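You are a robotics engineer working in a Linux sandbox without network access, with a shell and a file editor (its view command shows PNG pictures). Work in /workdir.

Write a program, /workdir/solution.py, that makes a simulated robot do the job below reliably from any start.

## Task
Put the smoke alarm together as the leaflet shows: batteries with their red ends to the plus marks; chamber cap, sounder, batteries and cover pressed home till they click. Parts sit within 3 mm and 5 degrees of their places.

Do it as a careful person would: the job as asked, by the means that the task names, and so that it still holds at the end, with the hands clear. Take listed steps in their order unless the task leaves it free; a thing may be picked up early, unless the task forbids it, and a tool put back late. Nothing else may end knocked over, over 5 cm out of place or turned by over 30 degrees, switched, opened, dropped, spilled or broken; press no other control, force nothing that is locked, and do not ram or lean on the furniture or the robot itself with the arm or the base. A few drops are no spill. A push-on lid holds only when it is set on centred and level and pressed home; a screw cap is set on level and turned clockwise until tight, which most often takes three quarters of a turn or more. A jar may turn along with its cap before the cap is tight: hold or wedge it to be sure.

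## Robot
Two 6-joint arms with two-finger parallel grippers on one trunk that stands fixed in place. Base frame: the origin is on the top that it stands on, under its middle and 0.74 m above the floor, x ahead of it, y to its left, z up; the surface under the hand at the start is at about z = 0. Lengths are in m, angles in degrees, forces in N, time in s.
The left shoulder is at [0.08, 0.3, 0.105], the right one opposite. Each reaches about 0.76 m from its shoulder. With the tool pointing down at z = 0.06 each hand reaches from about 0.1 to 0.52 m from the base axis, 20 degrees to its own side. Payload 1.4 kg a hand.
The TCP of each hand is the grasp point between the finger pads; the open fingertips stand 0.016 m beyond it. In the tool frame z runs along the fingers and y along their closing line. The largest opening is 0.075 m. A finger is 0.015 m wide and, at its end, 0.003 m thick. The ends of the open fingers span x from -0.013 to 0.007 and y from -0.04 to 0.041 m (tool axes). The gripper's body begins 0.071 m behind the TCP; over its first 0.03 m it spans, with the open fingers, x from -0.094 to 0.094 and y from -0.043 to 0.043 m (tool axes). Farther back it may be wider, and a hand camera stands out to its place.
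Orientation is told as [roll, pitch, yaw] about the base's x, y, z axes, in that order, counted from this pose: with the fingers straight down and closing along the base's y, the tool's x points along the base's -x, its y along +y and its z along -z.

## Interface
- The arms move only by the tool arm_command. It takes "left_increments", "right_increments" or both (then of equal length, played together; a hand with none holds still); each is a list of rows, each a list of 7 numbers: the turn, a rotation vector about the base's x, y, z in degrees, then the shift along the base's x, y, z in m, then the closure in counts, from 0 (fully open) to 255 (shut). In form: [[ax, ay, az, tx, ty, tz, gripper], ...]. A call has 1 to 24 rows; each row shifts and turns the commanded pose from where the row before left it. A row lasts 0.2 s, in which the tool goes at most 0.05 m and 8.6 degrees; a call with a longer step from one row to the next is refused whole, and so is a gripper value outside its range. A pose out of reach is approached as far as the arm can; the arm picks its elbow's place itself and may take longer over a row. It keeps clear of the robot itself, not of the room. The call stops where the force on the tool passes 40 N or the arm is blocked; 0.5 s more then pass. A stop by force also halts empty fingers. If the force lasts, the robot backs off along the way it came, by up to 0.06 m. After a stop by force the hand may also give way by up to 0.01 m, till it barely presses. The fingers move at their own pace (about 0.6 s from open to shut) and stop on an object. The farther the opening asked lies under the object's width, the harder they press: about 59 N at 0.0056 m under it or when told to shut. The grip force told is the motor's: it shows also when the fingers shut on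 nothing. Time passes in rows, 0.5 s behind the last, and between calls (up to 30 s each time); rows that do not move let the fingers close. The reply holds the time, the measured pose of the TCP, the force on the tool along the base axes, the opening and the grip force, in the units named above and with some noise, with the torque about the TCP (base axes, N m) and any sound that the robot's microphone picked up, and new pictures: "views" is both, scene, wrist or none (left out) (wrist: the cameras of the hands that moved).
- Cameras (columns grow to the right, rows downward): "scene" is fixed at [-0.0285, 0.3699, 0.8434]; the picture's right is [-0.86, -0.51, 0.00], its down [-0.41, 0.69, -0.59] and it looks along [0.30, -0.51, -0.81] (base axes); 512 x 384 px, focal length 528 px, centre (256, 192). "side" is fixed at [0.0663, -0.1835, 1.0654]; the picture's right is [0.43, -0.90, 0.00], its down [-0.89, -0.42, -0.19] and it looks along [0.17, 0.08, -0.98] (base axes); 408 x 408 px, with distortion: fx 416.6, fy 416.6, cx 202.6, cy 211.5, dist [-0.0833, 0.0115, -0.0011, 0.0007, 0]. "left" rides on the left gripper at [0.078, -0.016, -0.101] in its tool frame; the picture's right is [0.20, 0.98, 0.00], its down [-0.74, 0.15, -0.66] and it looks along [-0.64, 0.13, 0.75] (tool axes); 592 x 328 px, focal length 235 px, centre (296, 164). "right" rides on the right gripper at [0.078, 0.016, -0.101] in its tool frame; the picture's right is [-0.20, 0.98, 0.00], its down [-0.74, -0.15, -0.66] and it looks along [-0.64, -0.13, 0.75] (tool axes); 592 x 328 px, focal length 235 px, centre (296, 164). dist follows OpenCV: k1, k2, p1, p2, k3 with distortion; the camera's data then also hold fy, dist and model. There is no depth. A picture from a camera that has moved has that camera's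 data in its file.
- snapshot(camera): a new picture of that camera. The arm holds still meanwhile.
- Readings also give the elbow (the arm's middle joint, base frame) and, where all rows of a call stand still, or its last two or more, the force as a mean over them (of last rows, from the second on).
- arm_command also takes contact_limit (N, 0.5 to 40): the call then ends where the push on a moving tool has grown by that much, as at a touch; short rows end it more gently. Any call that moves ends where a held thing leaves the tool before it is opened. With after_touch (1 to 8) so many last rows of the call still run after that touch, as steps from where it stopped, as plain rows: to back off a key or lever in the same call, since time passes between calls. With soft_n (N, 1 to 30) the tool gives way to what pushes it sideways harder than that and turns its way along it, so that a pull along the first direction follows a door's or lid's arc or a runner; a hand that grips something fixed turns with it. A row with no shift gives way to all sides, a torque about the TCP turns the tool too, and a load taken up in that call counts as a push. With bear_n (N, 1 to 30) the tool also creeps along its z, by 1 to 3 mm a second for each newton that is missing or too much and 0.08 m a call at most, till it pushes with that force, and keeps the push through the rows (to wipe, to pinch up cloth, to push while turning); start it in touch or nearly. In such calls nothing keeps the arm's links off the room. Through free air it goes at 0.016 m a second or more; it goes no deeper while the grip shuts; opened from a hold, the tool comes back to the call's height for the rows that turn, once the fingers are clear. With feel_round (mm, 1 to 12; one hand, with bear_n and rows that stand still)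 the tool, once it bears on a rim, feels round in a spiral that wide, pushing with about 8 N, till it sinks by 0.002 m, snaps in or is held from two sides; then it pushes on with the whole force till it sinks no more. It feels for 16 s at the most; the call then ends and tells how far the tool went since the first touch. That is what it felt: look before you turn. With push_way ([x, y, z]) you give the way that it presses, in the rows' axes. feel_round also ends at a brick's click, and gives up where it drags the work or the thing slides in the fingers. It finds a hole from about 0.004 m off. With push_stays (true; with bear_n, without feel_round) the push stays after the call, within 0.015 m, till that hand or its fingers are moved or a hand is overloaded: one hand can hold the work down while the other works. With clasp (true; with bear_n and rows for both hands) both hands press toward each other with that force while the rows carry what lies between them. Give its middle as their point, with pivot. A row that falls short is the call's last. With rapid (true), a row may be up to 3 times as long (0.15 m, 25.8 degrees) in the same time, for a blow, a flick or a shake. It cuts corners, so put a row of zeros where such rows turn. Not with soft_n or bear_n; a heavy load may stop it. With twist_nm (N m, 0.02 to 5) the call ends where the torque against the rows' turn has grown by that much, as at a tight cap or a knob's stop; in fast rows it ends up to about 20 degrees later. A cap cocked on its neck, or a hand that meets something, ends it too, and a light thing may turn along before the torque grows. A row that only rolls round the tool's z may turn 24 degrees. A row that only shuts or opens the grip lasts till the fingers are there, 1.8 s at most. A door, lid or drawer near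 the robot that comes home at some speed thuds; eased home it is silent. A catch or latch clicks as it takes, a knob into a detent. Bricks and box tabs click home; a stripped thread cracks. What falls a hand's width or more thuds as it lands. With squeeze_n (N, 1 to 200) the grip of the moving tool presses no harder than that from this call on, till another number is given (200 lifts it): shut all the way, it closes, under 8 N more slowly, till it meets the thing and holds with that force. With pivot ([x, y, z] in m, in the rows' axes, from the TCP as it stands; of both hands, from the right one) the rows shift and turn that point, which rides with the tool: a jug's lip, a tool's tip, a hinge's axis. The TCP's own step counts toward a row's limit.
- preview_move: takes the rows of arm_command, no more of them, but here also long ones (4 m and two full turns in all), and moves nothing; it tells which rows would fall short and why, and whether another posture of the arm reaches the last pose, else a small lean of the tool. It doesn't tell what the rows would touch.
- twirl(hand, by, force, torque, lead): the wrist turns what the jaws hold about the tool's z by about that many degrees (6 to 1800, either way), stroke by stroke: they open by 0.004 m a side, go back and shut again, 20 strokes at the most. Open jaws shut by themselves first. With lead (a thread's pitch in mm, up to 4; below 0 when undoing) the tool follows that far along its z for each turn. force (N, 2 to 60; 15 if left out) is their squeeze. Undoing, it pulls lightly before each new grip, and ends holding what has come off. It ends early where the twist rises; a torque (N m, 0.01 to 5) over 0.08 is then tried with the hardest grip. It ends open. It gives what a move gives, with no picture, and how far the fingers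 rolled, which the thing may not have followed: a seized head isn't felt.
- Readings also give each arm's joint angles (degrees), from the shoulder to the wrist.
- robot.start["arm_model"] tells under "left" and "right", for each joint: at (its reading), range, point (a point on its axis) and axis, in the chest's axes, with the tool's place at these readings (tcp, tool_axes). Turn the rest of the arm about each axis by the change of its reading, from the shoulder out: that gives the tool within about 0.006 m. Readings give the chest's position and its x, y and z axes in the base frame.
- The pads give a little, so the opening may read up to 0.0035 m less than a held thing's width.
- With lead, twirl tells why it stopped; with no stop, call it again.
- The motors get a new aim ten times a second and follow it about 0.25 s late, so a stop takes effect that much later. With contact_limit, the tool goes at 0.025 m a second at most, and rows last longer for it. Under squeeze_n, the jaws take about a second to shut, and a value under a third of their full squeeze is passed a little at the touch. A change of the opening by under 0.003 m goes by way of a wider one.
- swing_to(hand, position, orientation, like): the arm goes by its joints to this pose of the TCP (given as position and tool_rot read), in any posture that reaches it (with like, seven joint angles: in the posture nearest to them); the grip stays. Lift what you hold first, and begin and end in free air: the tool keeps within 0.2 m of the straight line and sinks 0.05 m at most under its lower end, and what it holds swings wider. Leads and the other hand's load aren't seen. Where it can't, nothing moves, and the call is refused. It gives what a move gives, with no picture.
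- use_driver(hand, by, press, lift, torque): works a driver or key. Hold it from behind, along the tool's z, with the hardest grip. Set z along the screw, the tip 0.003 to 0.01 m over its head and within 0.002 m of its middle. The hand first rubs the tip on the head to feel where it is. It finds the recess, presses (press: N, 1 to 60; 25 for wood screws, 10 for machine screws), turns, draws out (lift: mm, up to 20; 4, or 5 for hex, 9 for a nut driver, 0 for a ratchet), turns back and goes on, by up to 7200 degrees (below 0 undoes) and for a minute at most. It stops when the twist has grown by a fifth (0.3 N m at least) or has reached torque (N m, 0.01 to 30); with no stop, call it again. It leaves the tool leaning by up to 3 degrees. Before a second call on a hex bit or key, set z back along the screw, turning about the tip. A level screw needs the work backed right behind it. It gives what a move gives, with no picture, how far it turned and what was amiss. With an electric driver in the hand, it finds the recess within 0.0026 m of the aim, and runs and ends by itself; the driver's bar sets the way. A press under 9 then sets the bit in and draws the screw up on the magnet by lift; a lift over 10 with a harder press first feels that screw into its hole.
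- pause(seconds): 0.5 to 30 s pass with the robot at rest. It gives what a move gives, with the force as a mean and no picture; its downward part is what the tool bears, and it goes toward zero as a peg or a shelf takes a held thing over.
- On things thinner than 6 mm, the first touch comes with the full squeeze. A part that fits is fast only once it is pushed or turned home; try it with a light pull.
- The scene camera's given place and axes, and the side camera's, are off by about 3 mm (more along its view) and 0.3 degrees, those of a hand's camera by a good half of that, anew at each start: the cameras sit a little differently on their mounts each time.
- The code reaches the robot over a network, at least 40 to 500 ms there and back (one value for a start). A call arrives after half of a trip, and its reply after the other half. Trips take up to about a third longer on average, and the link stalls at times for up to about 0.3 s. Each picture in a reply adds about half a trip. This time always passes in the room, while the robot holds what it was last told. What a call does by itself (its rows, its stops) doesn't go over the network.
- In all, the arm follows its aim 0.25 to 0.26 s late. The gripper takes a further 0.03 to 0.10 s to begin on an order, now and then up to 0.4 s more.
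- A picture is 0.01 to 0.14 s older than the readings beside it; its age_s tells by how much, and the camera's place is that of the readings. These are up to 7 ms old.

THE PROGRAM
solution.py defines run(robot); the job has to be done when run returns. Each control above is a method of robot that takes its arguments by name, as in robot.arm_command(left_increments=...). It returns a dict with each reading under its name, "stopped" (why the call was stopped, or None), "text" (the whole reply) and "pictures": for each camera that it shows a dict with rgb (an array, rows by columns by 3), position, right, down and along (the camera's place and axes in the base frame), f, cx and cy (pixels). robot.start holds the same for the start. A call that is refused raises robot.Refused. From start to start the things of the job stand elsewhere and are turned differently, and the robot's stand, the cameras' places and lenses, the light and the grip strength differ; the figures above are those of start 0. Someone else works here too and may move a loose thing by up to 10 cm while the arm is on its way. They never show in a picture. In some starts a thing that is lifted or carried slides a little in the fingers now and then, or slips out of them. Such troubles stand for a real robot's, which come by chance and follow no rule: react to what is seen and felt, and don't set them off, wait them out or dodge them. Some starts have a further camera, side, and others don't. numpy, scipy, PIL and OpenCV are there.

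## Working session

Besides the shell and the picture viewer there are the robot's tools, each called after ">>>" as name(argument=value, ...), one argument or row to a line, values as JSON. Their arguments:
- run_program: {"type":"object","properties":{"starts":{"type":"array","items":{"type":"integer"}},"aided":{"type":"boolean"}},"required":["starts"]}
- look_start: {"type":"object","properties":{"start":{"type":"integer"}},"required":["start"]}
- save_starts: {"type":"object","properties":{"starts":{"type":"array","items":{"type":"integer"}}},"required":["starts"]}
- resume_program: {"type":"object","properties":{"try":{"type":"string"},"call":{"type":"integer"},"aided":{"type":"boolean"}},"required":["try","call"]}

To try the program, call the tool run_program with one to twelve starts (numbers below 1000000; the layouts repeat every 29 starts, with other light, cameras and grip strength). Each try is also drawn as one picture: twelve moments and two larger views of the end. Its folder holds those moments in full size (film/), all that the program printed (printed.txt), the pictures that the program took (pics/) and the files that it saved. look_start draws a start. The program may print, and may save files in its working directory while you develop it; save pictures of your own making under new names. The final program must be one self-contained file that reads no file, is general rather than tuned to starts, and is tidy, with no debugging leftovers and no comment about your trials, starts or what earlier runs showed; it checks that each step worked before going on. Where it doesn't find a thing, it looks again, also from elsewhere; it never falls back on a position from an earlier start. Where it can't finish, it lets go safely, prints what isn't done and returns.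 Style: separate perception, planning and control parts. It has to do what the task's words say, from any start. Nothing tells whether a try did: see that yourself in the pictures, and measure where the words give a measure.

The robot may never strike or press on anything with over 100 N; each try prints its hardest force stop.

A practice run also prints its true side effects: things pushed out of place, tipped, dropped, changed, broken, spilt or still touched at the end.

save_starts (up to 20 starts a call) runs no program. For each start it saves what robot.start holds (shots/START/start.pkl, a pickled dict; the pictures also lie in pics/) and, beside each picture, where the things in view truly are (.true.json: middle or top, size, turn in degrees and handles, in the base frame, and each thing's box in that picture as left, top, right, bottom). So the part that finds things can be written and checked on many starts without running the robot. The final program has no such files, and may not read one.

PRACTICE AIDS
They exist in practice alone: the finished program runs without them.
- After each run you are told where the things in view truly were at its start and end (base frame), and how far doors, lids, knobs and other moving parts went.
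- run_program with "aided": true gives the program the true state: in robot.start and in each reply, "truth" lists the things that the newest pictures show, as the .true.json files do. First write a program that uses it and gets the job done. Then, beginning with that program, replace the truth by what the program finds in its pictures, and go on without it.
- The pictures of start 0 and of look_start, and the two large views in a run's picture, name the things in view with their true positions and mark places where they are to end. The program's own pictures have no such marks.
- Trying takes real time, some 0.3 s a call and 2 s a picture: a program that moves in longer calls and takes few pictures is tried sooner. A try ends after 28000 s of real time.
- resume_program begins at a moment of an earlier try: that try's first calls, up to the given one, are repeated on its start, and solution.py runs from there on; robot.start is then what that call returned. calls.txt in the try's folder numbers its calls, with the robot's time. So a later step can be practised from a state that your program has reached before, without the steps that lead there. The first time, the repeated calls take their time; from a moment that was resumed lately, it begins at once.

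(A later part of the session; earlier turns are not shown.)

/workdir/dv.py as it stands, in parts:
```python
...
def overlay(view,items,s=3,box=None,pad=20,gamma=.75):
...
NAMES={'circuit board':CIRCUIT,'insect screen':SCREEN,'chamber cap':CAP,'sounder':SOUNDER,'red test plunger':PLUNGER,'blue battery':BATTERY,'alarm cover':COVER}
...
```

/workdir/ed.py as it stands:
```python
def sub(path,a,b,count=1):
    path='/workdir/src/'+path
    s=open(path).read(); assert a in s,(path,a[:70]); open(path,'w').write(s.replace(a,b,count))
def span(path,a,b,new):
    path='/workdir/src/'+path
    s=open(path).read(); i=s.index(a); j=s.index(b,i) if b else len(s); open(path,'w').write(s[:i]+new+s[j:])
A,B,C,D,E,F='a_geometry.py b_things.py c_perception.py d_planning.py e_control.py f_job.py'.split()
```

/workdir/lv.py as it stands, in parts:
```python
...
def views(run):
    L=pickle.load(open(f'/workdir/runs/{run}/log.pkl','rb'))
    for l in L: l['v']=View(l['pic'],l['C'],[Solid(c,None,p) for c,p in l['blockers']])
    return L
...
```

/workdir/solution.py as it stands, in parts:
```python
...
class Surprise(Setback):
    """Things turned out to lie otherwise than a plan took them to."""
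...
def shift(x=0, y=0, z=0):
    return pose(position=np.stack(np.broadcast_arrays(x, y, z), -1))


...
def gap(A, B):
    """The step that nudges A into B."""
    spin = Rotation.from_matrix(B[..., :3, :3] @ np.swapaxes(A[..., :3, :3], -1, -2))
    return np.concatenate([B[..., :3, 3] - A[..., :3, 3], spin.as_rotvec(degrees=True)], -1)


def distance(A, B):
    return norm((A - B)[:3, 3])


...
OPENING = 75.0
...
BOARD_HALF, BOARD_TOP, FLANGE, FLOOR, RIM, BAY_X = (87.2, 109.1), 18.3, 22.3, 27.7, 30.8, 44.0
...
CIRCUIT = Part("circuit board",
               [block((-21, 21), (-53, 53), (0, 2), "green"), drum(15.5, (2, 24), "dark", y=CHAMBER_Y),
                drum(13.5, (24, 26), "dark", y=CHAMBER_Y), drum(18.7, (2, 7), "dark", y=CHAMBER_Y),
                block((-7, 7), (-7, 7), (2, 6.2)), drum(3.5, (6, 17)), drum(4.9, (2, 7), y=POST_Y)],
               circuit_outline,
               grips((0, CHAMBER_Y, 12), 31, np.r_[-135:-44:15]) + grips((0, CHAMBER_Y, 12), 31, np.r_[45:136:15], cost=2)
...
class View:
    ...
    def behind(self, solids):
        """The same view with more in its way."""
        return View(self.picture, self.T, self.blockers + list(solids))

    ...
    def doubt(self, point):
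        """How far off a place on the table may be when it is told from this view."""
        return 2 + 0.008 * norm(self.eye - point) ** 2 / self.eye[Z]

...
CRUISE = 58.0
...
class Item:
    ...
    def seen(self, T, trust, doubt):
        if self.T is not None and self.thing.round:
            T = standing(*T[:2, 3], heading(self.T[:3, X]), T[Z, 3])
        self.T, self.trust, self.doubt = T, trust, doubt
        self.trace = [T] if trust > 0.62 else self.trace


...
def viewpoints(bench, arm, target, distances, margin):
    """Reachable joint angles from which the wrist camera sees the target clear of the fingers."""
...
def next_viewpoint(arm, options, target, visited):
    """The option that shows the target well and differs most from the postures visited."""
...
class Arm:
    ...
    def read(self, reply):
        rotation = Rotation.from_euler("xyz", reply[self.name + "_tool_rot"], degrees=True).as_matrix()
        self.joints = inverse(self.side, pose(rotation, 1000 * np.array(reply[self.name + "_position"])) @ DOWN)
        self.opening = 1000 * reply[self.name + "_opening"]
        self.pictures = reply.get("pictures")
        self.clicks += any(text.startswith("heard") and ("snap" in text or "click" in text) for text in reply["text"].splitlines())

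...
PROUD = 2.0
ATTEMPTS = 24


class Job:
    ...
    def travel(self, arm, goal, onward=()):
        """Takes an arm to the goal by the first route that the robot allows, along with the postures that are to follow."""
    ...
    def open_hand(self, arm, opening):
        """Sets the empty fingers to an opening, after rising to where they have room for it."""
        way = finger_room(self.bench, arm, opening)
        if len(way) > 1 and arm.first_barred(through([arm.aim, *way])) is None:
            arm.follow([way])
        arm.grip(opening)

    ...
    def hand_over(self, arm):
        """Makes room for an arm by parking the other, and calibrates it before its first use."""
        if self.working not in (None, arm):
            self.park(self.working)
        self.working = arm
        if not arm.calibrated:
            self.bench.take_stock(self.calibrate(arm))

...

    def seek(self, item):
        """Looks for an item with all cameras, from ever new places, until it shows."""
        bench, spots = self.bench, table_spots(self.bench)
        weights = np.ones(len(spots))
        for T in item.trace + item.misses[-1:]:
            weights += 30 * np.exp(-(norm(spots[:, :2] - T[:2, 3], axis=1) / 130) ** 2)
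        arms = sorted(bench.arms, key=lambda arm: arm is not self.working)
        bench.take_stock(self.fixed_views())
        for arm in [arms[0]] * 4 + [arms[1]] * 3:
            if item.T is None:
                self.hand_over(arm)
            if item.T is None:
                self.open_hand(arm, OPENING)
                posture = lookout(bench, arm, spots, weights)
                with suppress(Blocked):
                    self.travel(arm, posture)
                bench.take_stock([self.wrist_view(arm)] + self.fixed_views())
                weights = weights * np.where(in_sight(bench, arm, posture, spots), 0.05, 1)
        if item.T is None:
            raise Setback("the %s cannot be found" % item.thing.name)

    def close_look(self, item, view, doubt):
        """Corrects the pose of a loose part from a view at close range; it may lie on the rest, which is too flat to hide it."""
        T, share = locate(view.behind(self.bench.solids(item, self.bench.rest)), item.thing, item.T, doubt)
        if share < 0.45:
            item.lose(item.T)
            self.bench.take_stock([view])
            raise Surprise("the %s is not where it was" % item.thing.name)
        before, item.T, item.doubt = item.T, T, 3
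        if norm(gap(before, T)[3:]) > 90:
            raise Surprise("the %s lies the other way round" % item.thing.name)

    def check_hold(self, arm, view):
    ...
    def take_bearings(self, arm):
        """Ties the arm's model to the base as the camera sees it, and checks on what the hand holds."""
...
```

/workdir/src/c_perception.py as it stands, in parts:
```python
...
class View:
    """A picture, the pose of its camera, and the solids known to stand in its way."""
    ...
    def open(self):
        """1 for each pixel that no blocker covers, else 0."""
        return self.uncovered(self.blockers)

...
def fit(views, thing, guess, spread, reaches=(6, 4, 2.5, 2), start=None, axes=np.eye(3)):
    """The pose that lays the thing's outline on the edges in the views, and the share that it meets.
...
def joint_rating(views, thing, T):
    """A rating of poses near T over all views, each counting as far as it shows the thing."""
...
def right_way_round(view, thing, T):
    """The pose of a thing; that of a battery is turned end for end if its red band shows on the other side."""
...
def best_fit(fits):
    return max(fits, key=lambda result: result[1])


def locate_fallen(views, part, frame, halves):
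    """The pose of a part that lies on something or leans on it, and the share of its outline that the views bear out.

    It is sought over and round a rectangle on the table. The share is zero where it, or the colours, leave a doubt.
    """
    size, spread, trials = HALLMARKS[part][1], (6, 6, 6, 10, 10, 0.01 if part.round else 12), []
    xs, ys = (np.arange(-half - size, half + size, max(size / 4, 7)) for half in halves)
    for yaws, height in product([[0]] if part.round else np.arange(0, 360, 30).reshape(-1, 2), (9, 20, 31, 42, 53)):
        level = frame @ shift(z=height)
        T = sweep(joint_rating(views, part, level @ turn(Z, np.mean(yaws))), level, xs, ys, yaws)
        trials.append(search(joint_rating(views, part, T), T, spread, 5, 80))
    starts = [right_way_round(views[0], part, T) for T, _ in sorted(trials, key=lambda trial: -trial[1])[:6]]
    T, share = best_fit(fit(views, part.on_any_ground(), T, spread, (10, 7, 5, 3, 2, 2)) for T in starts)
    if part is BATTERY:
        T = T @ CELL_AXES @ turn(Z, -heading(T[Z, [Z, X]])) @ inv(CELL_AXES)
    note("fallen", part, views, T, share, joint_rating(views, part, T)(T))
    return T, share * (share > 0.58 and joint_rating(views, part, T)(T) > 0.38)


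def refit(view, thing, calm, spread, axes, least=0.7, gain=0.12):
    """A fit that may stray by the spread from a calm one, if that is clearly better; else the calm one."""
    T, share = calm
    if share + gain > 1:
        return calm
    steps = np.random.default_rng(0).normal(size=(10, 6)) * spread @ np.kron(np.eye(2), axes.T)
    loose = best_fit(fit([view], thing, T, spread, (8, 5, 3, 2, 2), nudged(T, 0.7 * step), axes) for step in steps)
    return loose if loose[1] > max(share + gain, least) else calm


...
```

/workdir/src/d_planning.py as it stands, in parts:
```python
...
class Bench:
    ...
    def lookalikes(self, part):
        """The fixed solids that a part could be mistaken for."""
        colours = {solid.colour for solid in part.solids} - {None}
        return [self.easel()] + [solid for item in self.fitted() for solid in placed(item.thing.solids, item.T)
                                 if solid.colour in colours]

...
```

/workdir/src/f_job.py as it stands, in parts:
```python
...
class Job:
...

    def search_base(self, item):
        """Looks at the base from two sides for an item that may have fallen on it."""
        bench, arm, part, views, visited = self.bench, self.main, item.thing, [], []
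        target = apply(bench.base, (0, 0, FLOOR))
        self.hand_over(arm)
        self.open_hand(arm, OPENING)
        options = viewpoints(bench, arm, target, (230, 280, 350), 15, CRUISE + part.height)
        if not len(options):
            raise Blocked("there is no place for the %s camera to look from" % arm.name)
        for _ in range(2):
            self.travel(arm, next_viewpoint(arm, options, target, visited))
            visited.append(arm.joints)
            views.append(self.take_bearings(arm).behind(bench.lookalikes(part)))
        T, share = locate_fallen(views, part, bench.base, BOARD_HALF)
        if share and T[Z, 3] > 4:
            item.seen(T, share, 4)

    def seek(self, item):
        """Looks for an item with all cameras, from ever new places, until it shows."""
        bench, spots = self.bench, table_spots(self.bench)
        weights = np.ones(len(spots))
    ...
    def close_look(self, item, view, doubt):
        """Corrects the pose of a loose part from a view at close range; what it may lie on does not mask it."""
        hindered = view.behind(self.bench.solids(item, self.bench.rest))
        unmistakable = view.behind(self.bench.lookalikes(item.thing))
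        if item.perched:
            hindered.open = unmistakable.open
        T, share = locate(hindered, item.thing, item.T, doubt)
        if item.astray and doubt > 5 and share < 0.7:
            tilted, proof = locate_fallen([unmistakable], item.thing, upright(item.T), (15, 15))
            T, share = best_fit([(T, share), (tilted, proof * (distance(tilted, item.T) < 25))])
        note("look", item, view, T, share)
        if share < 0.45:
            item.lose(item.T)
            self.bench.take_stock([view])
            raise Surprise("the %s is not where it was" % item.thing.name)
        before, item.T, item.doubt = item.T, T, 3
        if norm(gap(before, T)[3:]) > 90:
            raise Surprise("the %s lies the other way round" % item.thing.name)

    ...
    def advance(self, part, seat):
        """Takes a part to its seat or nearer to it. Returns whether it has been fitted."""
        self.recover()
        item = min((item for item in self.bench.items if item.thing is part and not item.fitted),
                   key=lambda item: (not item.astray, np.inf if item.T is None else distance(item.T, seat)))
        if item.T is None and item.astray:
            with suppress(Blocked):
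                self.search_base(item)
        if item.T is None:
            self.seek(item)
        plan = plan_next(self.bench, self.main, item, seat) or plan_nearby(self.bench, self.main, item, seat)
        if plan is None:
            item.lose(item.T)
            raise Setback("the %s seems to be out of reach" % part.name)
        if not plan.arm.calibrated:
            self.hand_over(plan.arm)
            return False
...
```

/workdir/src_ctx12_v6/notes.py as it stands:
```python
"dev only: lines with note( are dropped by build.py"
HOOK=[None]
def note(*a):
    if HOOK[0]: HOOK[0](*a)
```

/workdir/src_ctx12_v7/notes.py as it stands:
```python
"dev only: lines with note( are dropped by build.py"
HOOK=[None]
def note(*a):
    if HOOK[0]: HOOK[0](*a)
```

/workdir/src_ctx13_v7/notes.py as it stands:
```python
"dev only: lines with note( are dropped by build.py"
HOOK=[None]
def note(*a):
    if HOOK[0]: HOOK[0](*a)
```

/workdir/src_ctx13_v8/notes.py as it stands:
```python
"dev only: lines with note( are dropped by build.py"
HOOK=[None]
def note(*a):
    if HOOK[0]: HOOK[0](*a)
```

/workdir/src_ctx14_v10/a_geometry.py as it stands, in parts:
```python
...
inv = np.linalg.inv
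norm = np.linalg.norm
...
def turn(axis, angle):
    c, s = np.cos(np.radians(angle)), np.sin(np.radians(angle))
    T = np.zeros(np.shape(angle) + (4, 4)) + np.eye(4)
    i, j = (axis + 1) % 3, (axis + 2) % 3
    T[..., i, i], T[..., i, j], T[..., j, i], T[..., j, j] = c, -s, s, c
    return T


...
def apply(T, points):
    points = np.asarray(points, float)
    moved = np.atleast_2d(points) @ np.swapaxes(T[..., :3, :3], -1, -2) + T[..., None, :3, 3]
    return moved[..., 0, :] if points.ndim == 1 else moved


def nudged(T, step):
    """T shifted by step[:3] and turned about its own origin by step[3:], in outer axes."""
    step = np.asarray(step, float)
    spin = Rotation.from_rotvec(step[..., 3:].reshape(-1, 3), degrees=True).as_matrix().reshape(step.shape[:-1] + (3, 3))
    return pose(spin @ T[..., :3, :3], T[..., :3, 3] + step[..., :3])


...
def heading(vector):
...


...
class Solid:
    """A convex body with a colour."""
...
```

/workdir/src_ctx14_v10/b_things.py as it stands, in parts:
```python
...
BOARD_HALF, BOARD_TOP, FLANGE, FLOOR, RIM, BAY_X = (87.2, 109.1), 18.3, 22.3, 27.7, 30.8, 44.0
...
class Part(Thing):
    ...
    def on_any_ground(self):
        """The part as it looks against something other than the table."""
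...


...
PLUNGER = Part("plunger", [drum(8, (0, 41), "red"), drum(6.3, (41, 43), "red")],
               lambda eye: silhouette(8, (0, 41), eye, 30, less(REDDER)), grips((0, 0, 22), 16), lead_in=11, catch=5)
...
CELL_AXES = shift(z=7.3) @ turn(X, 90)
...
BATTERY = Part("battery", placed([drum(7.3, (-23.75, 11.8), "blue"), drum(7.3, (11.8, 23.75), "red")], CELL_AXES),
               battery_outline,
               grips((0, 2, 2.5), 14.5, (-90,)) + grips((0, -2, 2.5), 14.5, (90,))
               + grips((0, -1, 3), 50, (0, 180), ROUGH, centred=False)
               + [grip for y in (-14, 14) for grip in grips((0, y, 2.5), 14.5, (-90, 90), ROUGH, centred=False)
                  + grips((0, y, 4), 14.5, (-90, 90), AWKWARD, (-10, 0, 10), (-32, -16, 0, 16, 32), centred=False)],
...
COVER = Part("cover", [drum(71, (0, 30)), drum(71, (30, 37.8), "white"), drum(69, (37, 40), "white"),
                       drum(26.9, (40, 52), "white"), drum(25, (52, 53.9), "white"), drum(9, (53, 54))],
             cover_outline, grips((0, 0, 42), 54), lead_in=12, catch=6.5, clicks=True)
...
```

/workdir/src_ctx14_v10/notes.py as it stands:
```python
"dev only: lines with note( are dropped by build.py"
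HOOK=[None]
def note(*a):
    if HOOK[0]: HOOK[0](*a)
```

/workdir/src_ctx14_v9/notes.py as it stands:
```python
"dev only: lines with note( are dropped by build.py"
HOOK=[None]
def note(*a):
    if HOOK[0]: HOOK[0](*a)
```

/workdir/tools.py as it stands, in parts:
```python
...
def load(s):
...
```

```bash
cd /workdir && cp tmp/built_v10.py solution.py; for d in runs/090_*; do echo $d; grep -E "fallen|Setback|GAVE|DONE|Error" $d/dev.txt | grep -v -E "on purpose|raise|^[a-z_]*\.Setback" | sed -E 's/ span .*//; s/ +/ /g; s/yaw [-0-9.]* //g; s/(\.[0-9]?)([] ])/\2/g' | cut -c1-120; done
```

```text
runs/090_start0
44 fallen circuit board [-129 -67 70] tilt 33 share 0.31 rating 0.24 true [-146 -87 13 ] tilt 0
100 fallen insect screen [ 39 -33 28] tilt 20 share 0.51 rating 0.36 true [-31 65 31 ] tilt 29
154 Setback: the insect screen cannot be found 
163 fallen insect screen [ 36 -33 29] tilt 14 share 0.48 rating 0.26 true [-31 65 31 ] tilt 29
179 fallen insect screen [ 48 178 20] tilt 19 share 0.54 rating 0.02 true [-31 65 31 ] tilt 29
179 Setback: the insect screen is not where it was 
187 fallen insect screen [-32 61 27] tilt 47 share 0.56 rating 0.30 true [-31 65 31 ] tilt 29
227 Setback: the insect screen cannot be found 
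236 fallen insect screen [ 47 -41 5] tilt 26 share 0.51 rating 0.20 true [-31 65 31 ] tilt 29
278 Setback: the insect screen cannot be found 
286 fallen insect screen [ 49 -45 12 ] tilt 9 share 0.51 rating 0.22 true [-31 65 31 ] tilt 29
327 Setback: the insect screen cannot be found 
GAVE UP the insect screen could not be fitted
runs/090_start12
48 fallen circuit board [ -4 173 23] tilt 11 share 0.52 rating 0.60 true [-10 186 13 ] tilt 0
107 fallen insect screen [-3 68 39] tilt 24 share 0.46 rating 0.05 true [-158 24 5 ] tilt 180
118 fallen insect screen [-158 31 4 ] tilt 7 share 0.76 rating 0.86 true [-158 24 5 ] tilt 180
276 fallen battery [23 -6 27] tilt 3 share 0.63 rating 0.31 true [181 63 7 ] tilt 98
282 Setback: there is no room for the hand at the battery 
412 fallen cover [40 -8 60] tilt 15 share 0.65 rating 0.78 true [41 -8 59 ] tilt 15
DONE
runs/090_start13
89 fallen circuit board [-12 155 30] tilt 3 share 0.71 rating 0.63 true [ -7 169 13 ] tilt 0
211 fallen chamber cap [-23 110 18] tilt 4 share 1.00 rating 0.83 true [-25 104 24 ] tilt 0
365 fallen battery [-74 -73 16] tilt 1 share 0.67 rating 0.06 true [ 23 -248 7 ] tilt 0
406 Setback: the battery cannot be found 
414 fallen battery [-85 -72 22] tilt 6 share 0.71 rating 0.11 true [ 23 -248 7 ] tilt 0
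454 Setback: the battery cannot be found 
462 fallen battery [-74 -60 17] tilt 1 share 0.49 rating 0.22 true [ 23 -248 7 ] tilt 0
502 Setback: the battery cannot be found 
510 fallen battery [-79 -58 26] tilt 4 share 0.46 rating 0.23 true [ 23 -248 7 ] tilt 0
549 Setback: the battery cannot be found 
558 fallen battery [23 1 28] tilt 21 share 0.57 rating 0.17 true [ 23 -248 7 ] tilt 0
599 Setback: the battery cannot be found 
GAVE UP the battery could not be fitted
runs/090_start18
82 fallen circuit board [-18 133 21] tilt 8 share 0.49 rating 0.50 true [-14 135 26 ] tilt 13
93 fallen circuit board [-19 133 27] tilt 14 share 0.86 rating 0.81 true [-14 135 26 ] tilt 13
93 Setback: there is no room for the hand at the circuit board 
220 fallen sounder [-37 45 39] tilt 18 share 0.89 rating 0.74 true [-34 46 38 ] tilt 18
334 fallen battery [-26 24 37] tilt 2 share 0.78 rating 0.81 true [-23 24 36 ] tilt 68
489 fallen cover [ 103 -129 40] tilt 6 share 0.59 rating 0.82 true [ 105 -127 37 ] tilt 8
DONE
runs/090_start19
89 fallen circuit board [-139 93 19] tilt 9 share 0.56 rating 0.75 true [-140 100 13 ] tilt 0
253 fallen plunger [-100 -19 63] tilt 26 share 0.68 rating -0.22 true [-189 -84 8 ] tilt 90
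294 Setback: the plunger cannot be found 
302 fallen plunger [-103 -14 64] tilt 25 share 0.67 rating -0.06 true [-189 -84 8 ] tilt 90
318 fallen plunger [-208 -95 25] tilt 17 share 0.61 rating 0.59 true [-189 -84 8 ] tilt 90
318 Setback: there is no room for the hand at the plunger 
322 fallen plunger [-202 -85 36] tilt 22 share 0.57 rating 0.67 true [-189 -84 8 ] tilt 90
324 Setback: the plunger is not where it was 
332 fallen plunger [-94 -25 44] tilt 22 share 0.80 rating 0.02 true [-189 -84 8 ] tilt 90
373 Setback: the plunger cannot be found 
381 fallen plunger [-100 -22 66] tilt 13 share 0.67 rating -0.03 true [-189 -84 8 ] tilt 90
422 Setback: the plunger cannot be found 
GAVE UP the plunger could not be fitted
runs/090_start2
42 fallen circuit board [-34 166 12] tilt 1 share 0.76 rating 0.80 true [-33 165 13 ] tilt 0
181 fallen sounder [-77 96 26] tilt 1 share 0.93 rating 0.77 true [-76 96 26 ] tilt 0
351 fallen battery [ 89 -143 34] tilt 9 share 0.86 rating 0.84 true [ 115 -155 7 ] tilt 142
355 Setback: there is no room for the hand at the battery 
494 fallen cover [ 57 -80 36 ] tilt 17 share 0.40 rating 0.68 true [ 50 -76 55 ] tilt 25
500 fallen cover [ 50 -74 58] tilt 25 share 0.92 rating 0.51 true [ 53 -74 56 ] tilt 26
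500 Setback: the cover is not where it was 
507 fallen cover [ 40 -65 68] tilt 16 share 0.76 rating 0.80 true [ 43 -64 64 ] tilt 17
DONE
runs/090_start5
44 fallen circuit board [ 4 153 23] tilt 10 share 0.85 rating 0.84 true [ 3 153 23 ] tilt 11
132 fallen chamber cap [ 65 149 11] tilt 4 share 0.80 rating 0.85 true [ 68 152 6 ] tilt 0
256 fallen battery [135 -39 18] tilt 21 share 0.64 rating 0.55 true [141 -40 7 ] tilt 92
260 Setback: there is no room for the hand at the battery 
265 Setback: there is no room for the hand at the battery 
460 fallen cover [ -85 -140 40] tilt 5 share 0.88 rating 0.87 true [ -85 -139 39 ] tilt 6
DONE
runs/090_start7
42 fallen circuit board [ 94 150 13] tilt 1 share 0.79 rating 0.75 true [ 92 149 13 ] tilt 0
230 fallen plunger [-58 91 41] tilt 0 share 0.77 rating 0.90 true [-58 89 40 ] tilt 0
306 fallen battery [ 47 -91 28] tilt 14 share 0.88 rating 0.89 true [ 50 -90 25 ] tilt 99
455 fallen cover [ 46 -136 40] tilt 8 share 0.96 rating 0.88 true [ 48 -137 38 ] tilt 9
DONE
```

```bash
cd /workdir && cat runs/*/printed.txt 2>/dev/null | grep -i "slipped" | sort | uniq -c; grep -il "slipped" runs/*/printed.txt | tr '\n' ' ' | sed 's#runs/##g; s#/printed.txt##g'; echo; grep -h "slipped out" runs/0[0-8]*/dev.txt | sed -E 's/^[0-9]+ //' | sort | uniq -c;  grep -l "slipped out" runs/0[0-8]*/dev.txt | tr '\n' ' ' | sed 's#runs/##g; s#/dev.txt##g'
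```

```text
      1 Setback: the battery slipped out of the fingers.
      3 Setback: the circuit board slipped out of the fingers.
      9 Setback: the cover slipped out of the fingers.
024_start7 043_start342 046_start412 057_start487 067_start494 072_start528 079_start528 080_start540 085_start151 085_start528 086_start546 
      1 Setback: the circuit board slipped out of the fingers 
      1 Setback: the cover slipped out of the fingers
      5 Setback: the cover slipped out of the fingers 
024_start7 043_start342 046_start412 067_start494 079_start528 085_start151 085_start528 
```

```bash
cd /workdir && nproc && cat > y3.py <<'E'
import os;os.environ['OMP_NUM_THREADS']=os.environ['OPENBLAS_NUM_THREADS']='1'
from dv import *
import notes
from multiprocessing import Pool
def mk(e):
    B=[]
    for c,p in e['blockers']:
        s=Solid.__new__(Solid);s.corners,s.planes,s.colour=c.astype(float),p.astype(float),None;B.append(s)
    return B
TH=dict(NAMES,battery=BATTERY,cover=COVER,plunger=PLUNGER)
cases=[]
for d in sorted(sum((glob.glob('runs/%s_*'%r) for r in ('088','089','090')),[])):
    L=[e for e in pickle.load(open(d+'/log.pkl','rb')) if e['tag']=='fallen' and e['name'] in sys.argv[1].split(',')];seen=set()
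    for a,b in zip(L,L[1:]):
        if a['n']==b['n']: cases.append((d,a,b))
def work(k):
    d,a,b=cases[k];th=TH[a['name']];vs=[View(e['pic'],e['C'],mk(e)) for e in (a,b)];o=[]
    notes.HOOK[0]=lambda *x:o.append(x[-2:]);t=time.process_time()
    T,sh=locate_fallen(vs,th,a['base'],BOARD_HALF)
    tt=[x for x in a['truth'] if NAMES.get(x['name']) is th];tt=min(tt,key=lambda t:norm(1000*np.array(t['centre'])-T[:3,3]))
    c=1000*np.array(tt['centre']);e=norm(apply(T,(0,0,th.height/2))-c)
    return (e,sh,'%s %d %s true%s t%d err %.0f z %.0f share %.2f rating %.2f %.0fs'%(d[5:],a['n'],a['name'][:4],apply(inv(a['base']),c).round().astype(int),tt['tilt'],e,T[2,3],*o[-1],time.process_time()-t),np.hstack([overlay(v,[(th,T)],1) for v in vs]))
R=Pool().map(work,range(len(cases)),1)
bad=[r for r in R if r[0]>7 or not r[1]]
for r in bad: print(r[2])
print(len(R),'cases; good',len(R)-len(bad),'wrong accepted',sum(bool(r[1]) for r in bad),'good shares',np.sort([r[1] for r in R if r[0]<=7 and r[1]])[:8])
if bad: cv2.imwrite('tmp/a.png',np.vstack([r[3] for r in bad[-5:]])[...,::-1])
E
python3 y3.py "cover,circuit board"
```

```text
2
088_start22 433 cove true[  -6 -181   38] t9 err 49 z 34 share 0.31 rating 0.30 1s
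088_start22 446 cove true[  -6 -181   38] t9 err 41 z 22 share 0.20 rating 0.42 1s
088_start22 464 cove true[  -6 -181   38] t9 err 51 z 36 share 0.28 rating 0.33 1s
088_start22 488 cove true[  -6 -181   38] t9 err 46 z 31 share 0.28 rating 0.36 1s
088_start22 506 cove true[  -6 -181   38] t9 err 59 z 41 share 0.25 rating 0.23 1s
088_start22 523 cove true[  -6 -181   38] t9 err 48 z 32 share 0.29 rating 0.27 1s
088_start534 428 cove true[ 106 -102   38] t9 err 159 z 65 share 0.71 rating 0.68 1s
088_start534 439 cove true[ 106 -102   38] t9 err 158 z 65 share 0.88 rating 0.59 1s
089_start1 681 cove true[ 49 -79  55] t25 err 2 z 31 share 0.56 rating 0.87 1s
089_start22 423 cove true[  27 -205   30] t3 err 14 z 7 share 0.32 rating 0.63 1s
090_start0 44 circ true[-146  -87   13] t0 err 63 z 59 share 0.31 rating 0.24 7s
090_start12 48 circ true[-10 187  13] t0 err 18 z 11 share 0.52 rating 0.60 7s
090_start13 89 circ true[ -8 169  13] t0 err 23 z 18 share 0.71 rating 0.63 7s
090_start18 82 circ true[-15 135  26] t13 err 6 z 9 share 0.49 rating 0.50 7s
090_start19 89 circ true[-141  101   13] t0 err 10 z 7 share 0.56 rating 0.75 7s
090_start2 494 cove true[ 51 -76  55] t25 err 21 z 10 share 0.40 rating 0.68 1s
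50 cases; good 34 wrong accepted 3 good shares [0.59 0.6  0.65 0.65 0.67 0.69 0.7  0.73]
```

```bash
cd /workdir && python3 - <<'E'
from ed import *
span(C,'    starts = [right_way_round(views[0], part, T) for T, _ in sorted(trials','def refit','''    starts = [right_way_round(views[0], part, T) for T, _ in sorted(trials, key=lambda trial: -trial[1])[:6]]
    fits = []
    for seed in range(3):
        for start in starts:
            T, share = fit(views, part.on_any_ground(), start, spread, (10, 7, 5, 3, 2, 2))
            fits.append((T, min(share, (share + joint_rating(views, part, T)(T)) / 2)))
        T, proof = best_fit(fits)
        starts = nudged(T, 0.6 * np.random.default_rng(seed).normal(size=(8, 6)) * spread)
    if part is BATTERY:
        T = T @ CELL_AXES @ turn(Z, -heading(T[Z, [Z, X]])) @ inv(CELL_AXES)
    note("fallen", part, views, T, proof, joint_rating(views, part, T)(T))
    return T, proof * (proof > 0.58)


''')
E
python3 y3.py "cover,circuit board"
```

```text
088_start22 433 cove true[  -6 -181   38] t9 err 53 z 38 share 0.38 rating 0.31 1s
088_start22 446 cove true[  -6 -181   38] t9 err 38 z 14 share 0.32 rating 0.41 1s
088_start22 464 cove true[  -6 -181   38] t9 err 51 z 37 share 0.35 rating 0.34 1s
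088_start22 488 cove true[  -6 -181   38] t9 err 44 z 29 share 0.31 rating 0.36 1s
088_start22 506 cove true[  -6 -181   38] t9 err 49 z 34 share 0.34 rating 0.31 1s
088_start22 523 cove true[  -6 -181   38] t9 err 40 z 25 share 0.29 rating 0.37 1s
088_start534 439 cove true[ 106 -102   38] t9 err 158 z 65 share 0.73 rating 0.59 1s
089_start1 681 cove true[ 49 -79  55] t25 err 2 z 31 share 0.56 rating 0.87 1s
090_start0 44 circ true[-146  -87   13] t0 err 90 z 22 share 0.33 rating 0.46 8s
090_start18 82 circ true[-15 135  26] t13 err 6 z 9 share 0.51 rating 0.50 8s
090_start2 494 cove true[ 51 -76  55] t25 err 19 z 17 share 0.53 rating 0.56 1s
50 cases; good 39 wrong accepted 1 good shares [0.61 0.64 0.65 0.67 0.69 0.71 0.71 0.72]
```

View /workdir/tmp/a.png

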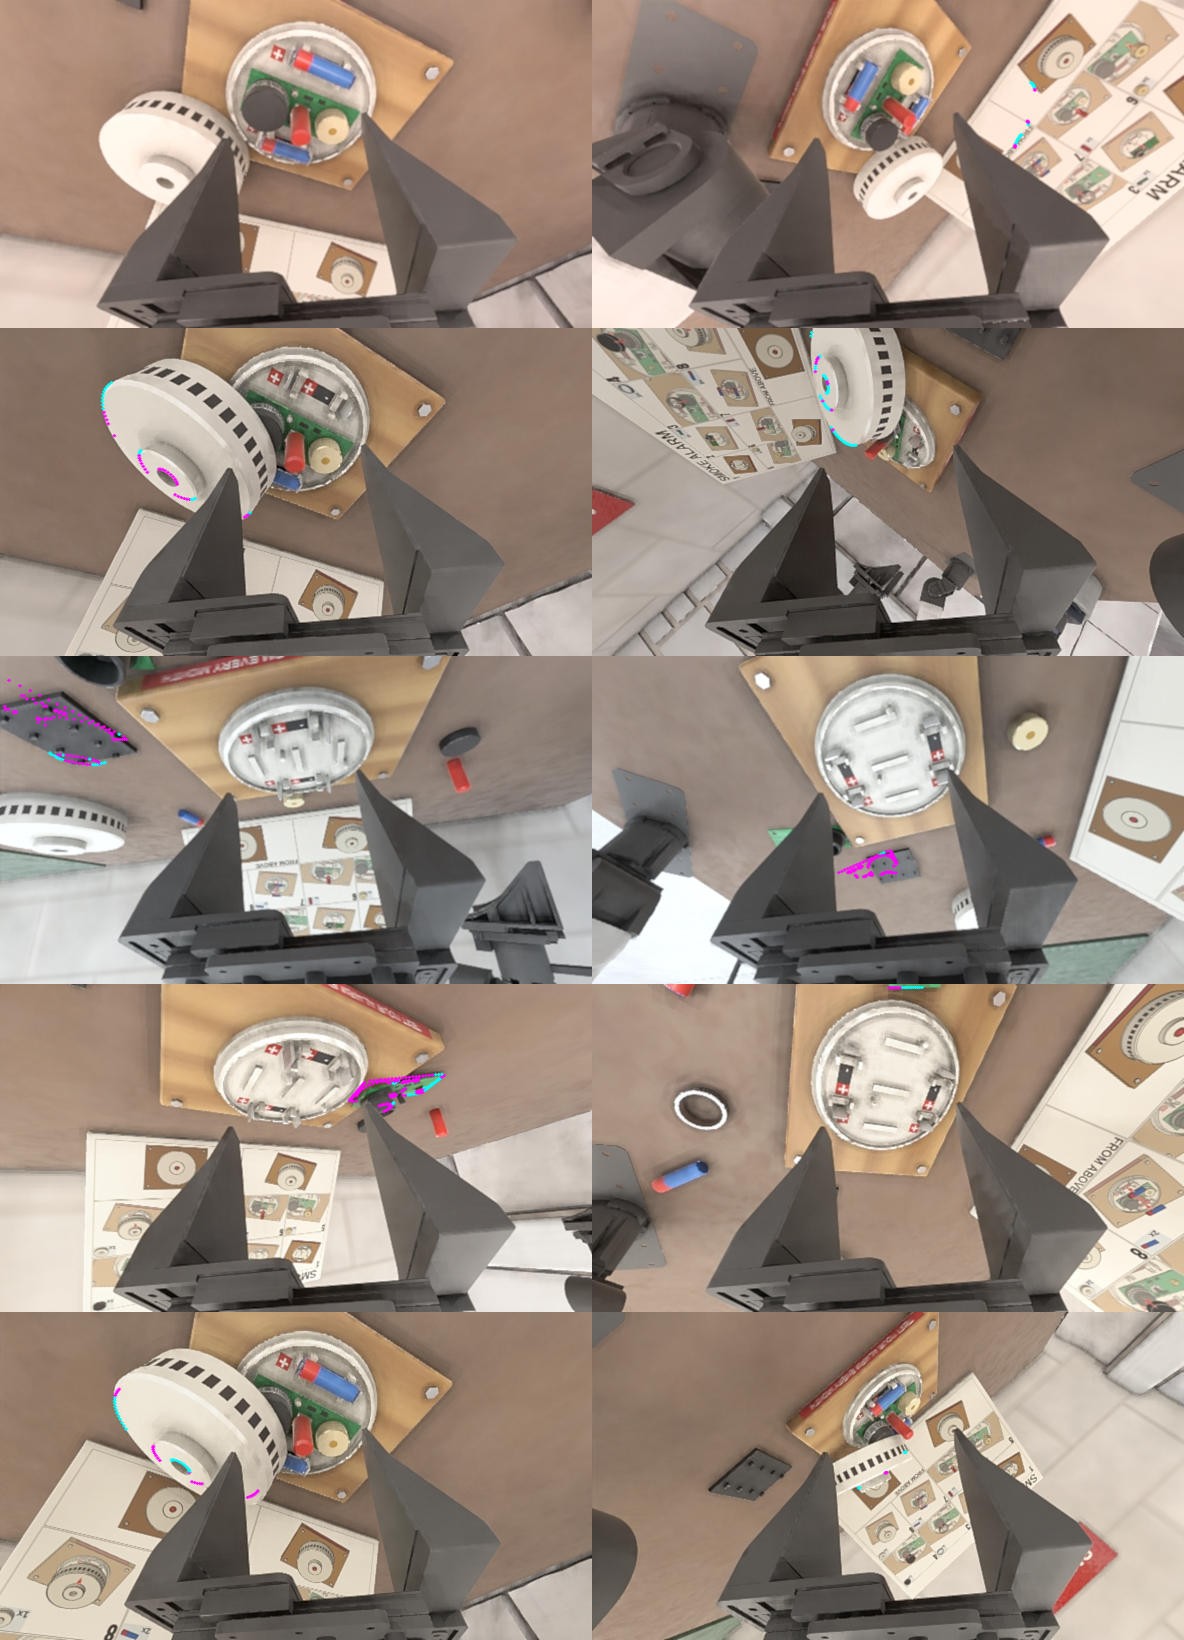

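```bash
cd /workdir && python3 - <<'E'
from ed import *
span(C,'def locate_fallen','    size, spread, trials','''def locate_fallen(views, part, frame, halves):
    """The pose of a part that lies on something or leans on it, and how well edges and colours bear it out.

    It is sought over and round a rectangle on the table.
    """
''')
sub(C,"    return T, proof * (proof > 0.58)\n","    return T, proof\n")
sub(F,"ATTEMPTS = 24\n","# How well the pictures must bear out a fallen part for it to be worth another look, to be believed, and to be beyond doubt.\nHINT, PROOF, CERTAINTY = 0.4, 0.56, 0.66\nATTEMPTS = 24\n")
span(F,'    def search_base','    def seek','''    def search_base(self, item):
        """Looks for an item that may have fallen on the base: from two sides, and from two more if that leaves a doubt."""
        bench, arm, part, views, visited = self.bench, self.main, item.thing, [], []
        self.hand_over(arm)
        self.open_hand(arm, OPENING)
        T, proof = bench.base @ shift(z=FLOOR), HINT
        with suppress(Blocked):
            while len(views) < 4 and HINT <= proof < CERTAINTY:
                options = viewpoints(bench, arm, T[:3, 3], (230, 280, 350), 15, CRUISE + part.height)
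                if not len(options):
                    break
                self.travel(arm, next_viewpoint(arm, options, T[:3, 3], visited))
                visited.append(arm.joints)
                views.append(self.take_bearings(arm).behind(bench.lookalikes(part)))
                if len(views) % 2 == 0:
                    T, proof = locate_fallen(views, part, bench.base, BOARD_HALF)
        if proof > PROOF and T[Z, 3] > 4:
            item.seen(T, proof, 4)

''')
sub(F,'''            with suppress(Blocked):
                self.search_base(item)
''','''            self.search_base(item)
''')
sub(F,'''            T, share = best_fit([(T, share), (tilted, proof * (distance(tilted, item.T) < 25))])
''','''            if proof > max(share, PROOF) and distance(tilted, item.T) < 12 + item.thing.radius / 2:
                T, share = tilted, proof
''')
sub(F,'''        if norm(gap(before, T)[3:]) > 90:
            raise Surprise("the %s lies the other way round" % item.thing.name)
''','''        if norm(gap(before, T)[3:]) > 90 or (item.astray and distance(before, T) > 20):
            raise Surprise("the %s lies otherwise than thought" % item.thing.name)
''')
s=open('/workdir/tmp/drop_test2.py').read()
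import re
s=re.sub(r"todo=\{.*\}","todo={CIRCUIT:[rng.uniform(0,160)],COVER:[rng.uniform(0,130)]}",s)
open('/workdir/tmp/drop_test3.py','w').write(s)
E
python3 y3.py battery | cut -c1-110 | awk '{ if ($0 ~ /cases/ || $(NF-3)>0.4) print }'; cp tmp/drop_test3.py solution.py
```

```text
088_start14 312 batt true[44 -1 37] t8 err 96 z 70 share 0.46 rating 0.35 6s
088_start554 288 batt true[43 -1 37] t23 err 36 z 6 share 0.48 rating 0.14 6s
088_start555 301 batt true[44  1 37] t1 err 69 z 53 share 0.44 rating 0.30 6s
089_start1 562 batt true[44 -1 37] t6 err 16 z 25 share 0.46 rating 0.18 5s
089_start17 383 batt true[45  0 37] t23 err 72 z 49 share 0.53 rating 0.52 6s
089_start26 356 batt true[ 105 -178    7] t171 err 86 z 37 share 0.65 rating 0.63 6s
089_start3 437 batt true[44 -1 37] t19 err 16 z 23 share 0.50 rating 0.24 6s
089_start534 327 batt true[19 -5 39] t171 err 13 z 45 share 0.54 rating 0.55 6s
089_start534 437 batt true[19 -5 39] t171 err 10 z 42 share 0.60 rating 0.59 5s
089_start534 487 batt true[19 -5 39] t171 err 9 z 39 share 0.58 rating 0.52 5s
090_start12 276 batt true[182  64   7] t98 err 174 z 20 share 0.47 rating 0.31 5s
090_start13 365 batt true[  23 -248    7] t0 err 201 z 5 share 0.45 rating 0.26 5s
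090_start13 414 batt true[  23 -248    7] t0 err 206 z 12 share 0.46 rating 0.10 5s
090_start13 558 batt true[  23 -248    7] t0 err 247 z 30 share 0.43 rating 0.30 5s
090_start2 351 batt true[ 115 -156    7] t142 err 30 z 22 share 0.88 rating 0.93 5s
48 cases; good 21 wrong accepted 27 good shares [0.36 0.58 0.68 0.69 0.73 0.74 0.78 0.78]
```

>>> run_program(
  starts=[1,2,4,6,9,10,15,20],
  aided=true,
)

```text
start 1: the program ran to its end; ended at 823 s after 452 calls; force stops 0; side effects: none; picture: runs/091_start1/film.png
truly, at the start (base frame, m): circuit board middle [0.107, 0.13, 0.013], turned -162.0 degrees; insect screen middle [0.387, 0.087, 0.005], turned 6.0 degrees; red test plunger middle [0.335, 0.31, 0.022], turned -160.0 degrees; chamber cap middle [0.291, 0.112, 0.006], turned -147.0 degrees; sounder middle [0.081, -0.018, 0.008], turned 119.0 degrees; blue battery middle [0.438, -0.081, 0.007], turned -172.0 degrees; blue battery middle [0.135, -0.186, 0.007], turned 51.0 degrees; alarm cover middle [0.494, -0.33, 0.027], turned -163.0 degrees; battery rest middle [0.265, -0.275, 0.006], turned -90.0 degrees; leaflet middle [0.617, -0.011, 0.133], turned -90.0 degrees
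truly, at the end (base frame, m): circuit board middle [0.321, -0.091, 0.043], turned -90.0 degrees; insect screen middle [0.321, -0.122, 0.042], turned 126.0 degrees; red test plunger middle [0.32, -0.091, 0.058], turned 141.0 degrees; chamber cap middle [0.321, -0.123, 0.053], turned -86.0 degrees; sounder middle [0.321, -0.059, 0.04], turned -166.0 degrees; blue battery middle [0.364, -0.09, 0.037], turned -90.0 degrees; blue battery middle [0.276, -0.09, 0.037], turned -90.0 degrees; alarm cover middle [0.32, -0.09, 0.049], turned -111.0 degrees; battery rest middle [0.265, -0.275, 0.006], turned -90.0 degrees

start 2: the program ran to its end; ended at 624 s after 428 calls; force stops 0; side effects: none; picture: runs/091_start2/film.png
truly, at the start (base frame, m): circuit board middle [0.188, 0.152, 0.013], turned -26.0 degrees; insect screen middle [0.375, 0.058, 0.005], turned -43.0 degrees; red test plunger middle [0.276, 0.25, 0.022], turned -104.0 degrees; chamber cap middle [0.374, 0.156, 0.006], turned 153.0 degrees; sounder middle [0.121, 0.054, 0.008], turned -96.0 degrees; blue battery middle [0.35, -0.262, 0.007], turned 56.0 degrees; blue battery middle [0.126, -0.054, 0.007], turned 177.0 degrees; alarm cover middle [0.362, -0.42, 0.027], turned 162.0 degrees; battery rest middle [0.265, -0.275, 0.006], turned -90.0 degrees; leaflet middle [0.56, -0.079, 0.133], turned -92.0 degrees
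truly, at the end (base frame, m): circuit board middle [0.32, -0.09, 0.043], turned -90.0 degrees; insect screen middle [0.321, -0.123, 0.042], turned -118.0 degrees; red test plunger middle [0.32, -0.09, 0.058], turned -164.0 degrees; chamber cap middle [0.32, -0.122, 0.053], turned -177.0 degrees; sounder middle [0.32, -0.058, 0.04], turned -141.0 degrees; blue battery middle [0.364, -0.09, 0.037], turned -90.0 degrees; blue battery middle [0.276, -0.09, 0.037], turned -91.0 degrees; alarm cover middle [0.32, -0.09, 0.049], turned 52.0 degrees; battery rest middle [0.265, -0.275, 0.006], turned -90.0 degrees

start 4: the program ran to its end; ended at 298 s after 121 calls; force stops 0; side effects: none; picture: runs/091_start4/film.png
truly, at the start (base frame, m): circuit board middle [0.48, 0.015, 0.013], turned 166.0 degrees; insect screen middle [0.144, -0.084, 0.005], turned -27.0 degrees; red test plunger middle [0.457, -0.073, 0.022], turned 55.0 degrees; chamber cap middle [0.343, 0.083, 0.006], turned -125.0 degrees; sounder middle [0.328, 0.151, 0.008], turned -165.0 degrees; blue battery middle [0.282, -0.044, 0.007], turned 102.0 degrees; blue battery middle [0.126, -0.156, 0.007], turned 21.0 degrees; alarm cover middle [0.379, -0.525, 0.027], turned -91.0 degrees; battery rest middle [0.265, -0.375, 0.006], turned -90.0 degrees; leaflet middle [0.618, -0.268, 0.133], turned -90.0 degrees
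truly, at the end (base frame, m): circuit board middle [0.48, -0.179, 0.007], turned 49.0 degrees; insect screen middle [0.144, -0.084, 0.005], turned -27.0 degrees; red test plunger middle [0.457, -0.073, 0.022], turned 55.0 degrees; chamber cap middle [0.343, 0.083, 0.006], turned -125.0 degrees; sounder middle [0.328, 0.151, 0.008], turned -165.0 degrees; blue battery middle [0.282, -0.044, 0.007], turned 102.0 degrees; blue battery middle [0.126, -0.156, 0.007], turned 21.0 degrees; alarm cover middle [0.379, -0.525, 0.027], turned -91.0 degrees; battery rest middle [0.265, -0.375, 0.006], turned -90.0 degrees; leaflet middle [0.618, -0.268, 0.133], turned -90.0 degrees

start 6: the program ran to its end; ended at 672 s after 444 calls; force stops 0; side effects: none; picture: runs/091_start6/film.png
truly, at the start (base frame, m): circuit board middle [0.27, 0.459, 0.013], turned -135.0 degrees; insect screen middle [0.428, 0.546, 0.005], turned -104.0 degrees; red test plunger middle [0.175, 0.555, 0.022], turned 122.0 degrees; chamber cap middle [0.159, 0.258, 0.006], turned -84.0 degrees; sounder middle [0.161, 0.13, 0.008], turned -7.0 degrees; blue battery middle [0.364, 0.013, 0.013], turned -179.0 degrees; blue battery middle [0.146, -0.088, 0.007], turned -91.0 degrees; alarm cover middle [0.401, -0.19, 0.027], turned -18.0 degrees; leaflet middle [0.587, 0.28, 0.133], turned -78.0 degrees; battery rest middle [0.332, 0.04, 0.006], turned -84.0 degrees
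truly, at the end (base frame, m): circuit board middle [0.319, 0.211, 0.043], turned -90.0 degrees; insect screen middle [0.32, 0.179, 0.042], turned -179.0 degrees; red test plunger middle [0.319, 0.211, 0.058], turned -44.0 degrees; chamber cap middle [0.319, 0.179, 0.053], turned -129.0 degrees; sounder middle [0.319, 0.243, 0.04], turned 84.0 degrees; blue battery middle [0.364, 0.21, 0.038], turned -89.0 degrees; alarm cover middle [0.32, 0.21, 0.049], turned 140.0 degrees; battery rest middle [0.332, 0.041, 0.006], turned -84.0 degrees; white pizza box lid flap middle [0.21, -0.682, 0.002], turned to 0.0 degrees (shut 90.0, open 0.0); leaflet middle [0.587, 0.28, 0.133], turned -78.0 degrees
truly, parts that move: white pizza box lid flap turns from 90 (shut) to 0 (open) degrees: 0 at the start, 0 to 0 on the way, 0 at the end

start 9: the program ran to its end; ended at 860 s after 462 calls; force stops 0; side effects: none; picture: runs/091_start9/film.png
truly, at the start (base frame, m): circuit board middle [0.161, 0.153, 0.013], turned -129.0 degrees; insect screen middle [0.295, 0.195, 0.005], turned 163.0 degrees; red test plunger middle [0.249, 0.293, 0.022], turned -24.0 degrees; chamber cap middle [0.397, 0.113, 0.006], turned 151.0 degrees; sounder middle [0.392, -0.249, 0.008], turned 65.0 degrees; blue battery middle [0.442, -0.24, 0.007], turned -104.0 degrees; blue battery middle [0.154, -0.021, 0.007], turned 61.0 degrees; alarm cover middle [0.432, -0.52, 0.027], turned 161.0 degrees; battery rest middle [0.265, -0.275, 0.006], turned -90.0 degrees; leaflet middle [0.591, -0.14, 0.133], turned -89.0 degrees
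truly, at the end (base frame, m): circuit board middle [0.319, -0.091, 0.043], turned -90.0 degrees; insect screen middle [0.32, -0.122, 0.042], turned 90.0 degrees; red test plunger middle [0.319, -0.091, 0.058], turned -112.0 degrees; sounder middle [0.319, -0.059, 0.04], turned 94.0 degrees; blue battery middle [0.364, -0.09, 0.037], turned -90.0 degrees; blue battery middle [0.276, -0.09, 0.037], turned -91.0 degrees; alarm cover middle [0.32, -0.09, 0.049], turned -155.0 degrees; battery rest middle [0.265, -0.275, 0.006], turned -90.0 degrees; leaflet middle [0.591, -0.14, 0.133], turned -89.0 degrees

start 10: the program ran to its end; ended at 655 s after 437 calls; force stops 0; side effects: none; picture: runs/091_start10/film.png
truly, at the start (base frame, m): circuit board middle [0.218, 0.448, 0.013], turned 26.0 degrees; insect screen middle [0.279, 0.357, 0.005], turned 91.0 degrees; red test plunger middle [0.44, 0.423, 0.022], turned 62.0 degrees; chamber cap middle [0.416, 0.351, 0.006], turned -22.0 degrees; sounder middle [0.435, 0.262, 0.008], turned 80.0 degrees; blue battery middle [0.176, 0.334, 0.007], turned 135.0 degrees; blue battery middle [0.136, 0.03, 0.007], turned -4.0 degrees; alarm cover middle [0.318, -0.146, 0.027], turned 178.0 degrees; leaflet middle [0.577, 0.119, 0.133], turned -93.0 degrees; battery rest middle [0.265, 0.025, 0.006], turned -90.0 degrees; white pizza box lid flap middle [0.21, -0.682, 0.002], turned to 0.0 degrees (shut 90.0, open 0.0)
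truly, at the end (base frame, m): circuit board middle [0.319, 0.209, 0.043], turned -90.0 degrees; red test plunger middle [0.319, 0.21, 0.058], turned -30.0 degrees; blue battery middle [0.364, 0.21, 0.037], turned -89.0 degrees; alarm cover middle [0.32, 0.21, 0.049], turned 26.0 degrees; battery rest middle [0.265, 0.025, 0.006], turned -90.0 degrees; white pizza box lid flap middle [0.21, -0.682, 0.002], turned to 0.0 degrees (shut 90.0, open 0.0); leaflet middle [0.577, 0.119, 0.133], turned -93.0 degrees
truly, parts that move: white pizza box lid flap turns from 90 (shut) to 0 (open) degrees: 0 at the start, 0 to 0 on the way, 0 at the end

start 15: the program ran to its end; ended at 722 s after 477 calls; force stops 0; side effects: none; picture: runs/091_start15/film.png
truly, at the start (base frame, m): circuit board middle [0.365, 0.168, 0.013], turned 13.0 degrees; insect screen middle [0.186, -0.04, 0.005], turned 63.0 degrees; red test plunger middle [0.161, 0.198, 0.022], turned -174.0 degrees; chamber cap middle [0.173, 0.025, 0.006], turned 165.0 degrees; sounder middle [0.438, 0.264, 0.008], turned 59.0 degrees; blue battery middle [0.127, -0.108, 0.007], turned 122.0 degrees; blue battery middle [0.36, -0.296, 0.007], turned 170.0 degrees; alarm cover middle [0.392, -0.472, 0.027], turned 28.0 degrees; battery rest middle [0.265, -0.275, 0.006], turned -90.0 degrees; leaflet middle [0.591, -0.068, 0.133], turned -95.0 degrees
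truly, at the end (base frame, m): circuit board middle [0.32, -0.09, 0.043], turned -89.0 degrees; insect screen middle [0.321, -0.123, 0.042], turned 62.0 degrees; red test plunger middle [0.32, -0.09, 0.058], turned 121.0 degrees; chamber cap middle [0.321, -0.122, 0.053], turned 120.0 degrees; sounder middle [0.32, -0.058, 0.04], turned -45.0 degrees; blue battery middle [0.276, -0.09, 0.037], turned -91.0 degrees; blue battery middle [0.364, -0.09, 0.037], turned -90.0 degrees; alarm cover middle [0.32, -0.09, 0.049], turned -105.0 degrees; battery rest middle [0.265, -0.275, 0.006], turned -90.0 degrees

start 20: the program ran to its end; ended at 781 s after 443 calls; force stops 0; side effects: none; picture: runs/091_start20/film.png
truly, at the start (base frame, m): circuit board middle [0.184, 0.497, 0.013], turned -13.0 degrees; insect screen middle [0.38, 0.492, 0.005], turned 24.0 degrees; red test plunger middle [0.263, 0.356, 0.022], turned -156.0 degrees; chamber cap middle [0.176, 0.22, 0.006], turned 33.0 degrees; sounder middle [0.286, 0.545, 0.008], turned -167.0 degrees; blue battery middle [0.372, -0.036, 0.011], turned -115.0 degrees; blue battery middle [0.149, 0.024, 0.007], turned 140.0 degrees; alarm cover middle [0.224, -0.164, 0.027], turned 102.0 degrees; leaflet middle [0.551, 0.267, 0.133], turned -87.0 degrees; battery rest middle [0.371, 0.019, 0.006], turned -114.0 degrees
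truly, at the end (base frame, m): circuit board middle [0.32, 0.21, 0.043], turned -91.0 degrees; sounder middle [0.32, 0.242, 0.04], turned 177.0 degrees; alarm cover middle [0.32, 0.21, 0.049], turned -141.0 degrees; leaflet middle [0.551, 0.267, 0.133], turned -87.0 degrees; white pizza box lid flap middle [0.21, -0.682, 0.002], turned to 0.0 degrees (shut 90.0, open 0.0); battery rest middle [0.371, 0.019, 0.006], turned -114.0 degrees
truly, parts that move: white pizza box lid flap turns from 90 (shut) to 0 (open) degrees: 0 at the start, 0 to 0 on the way, 0 at the end
```

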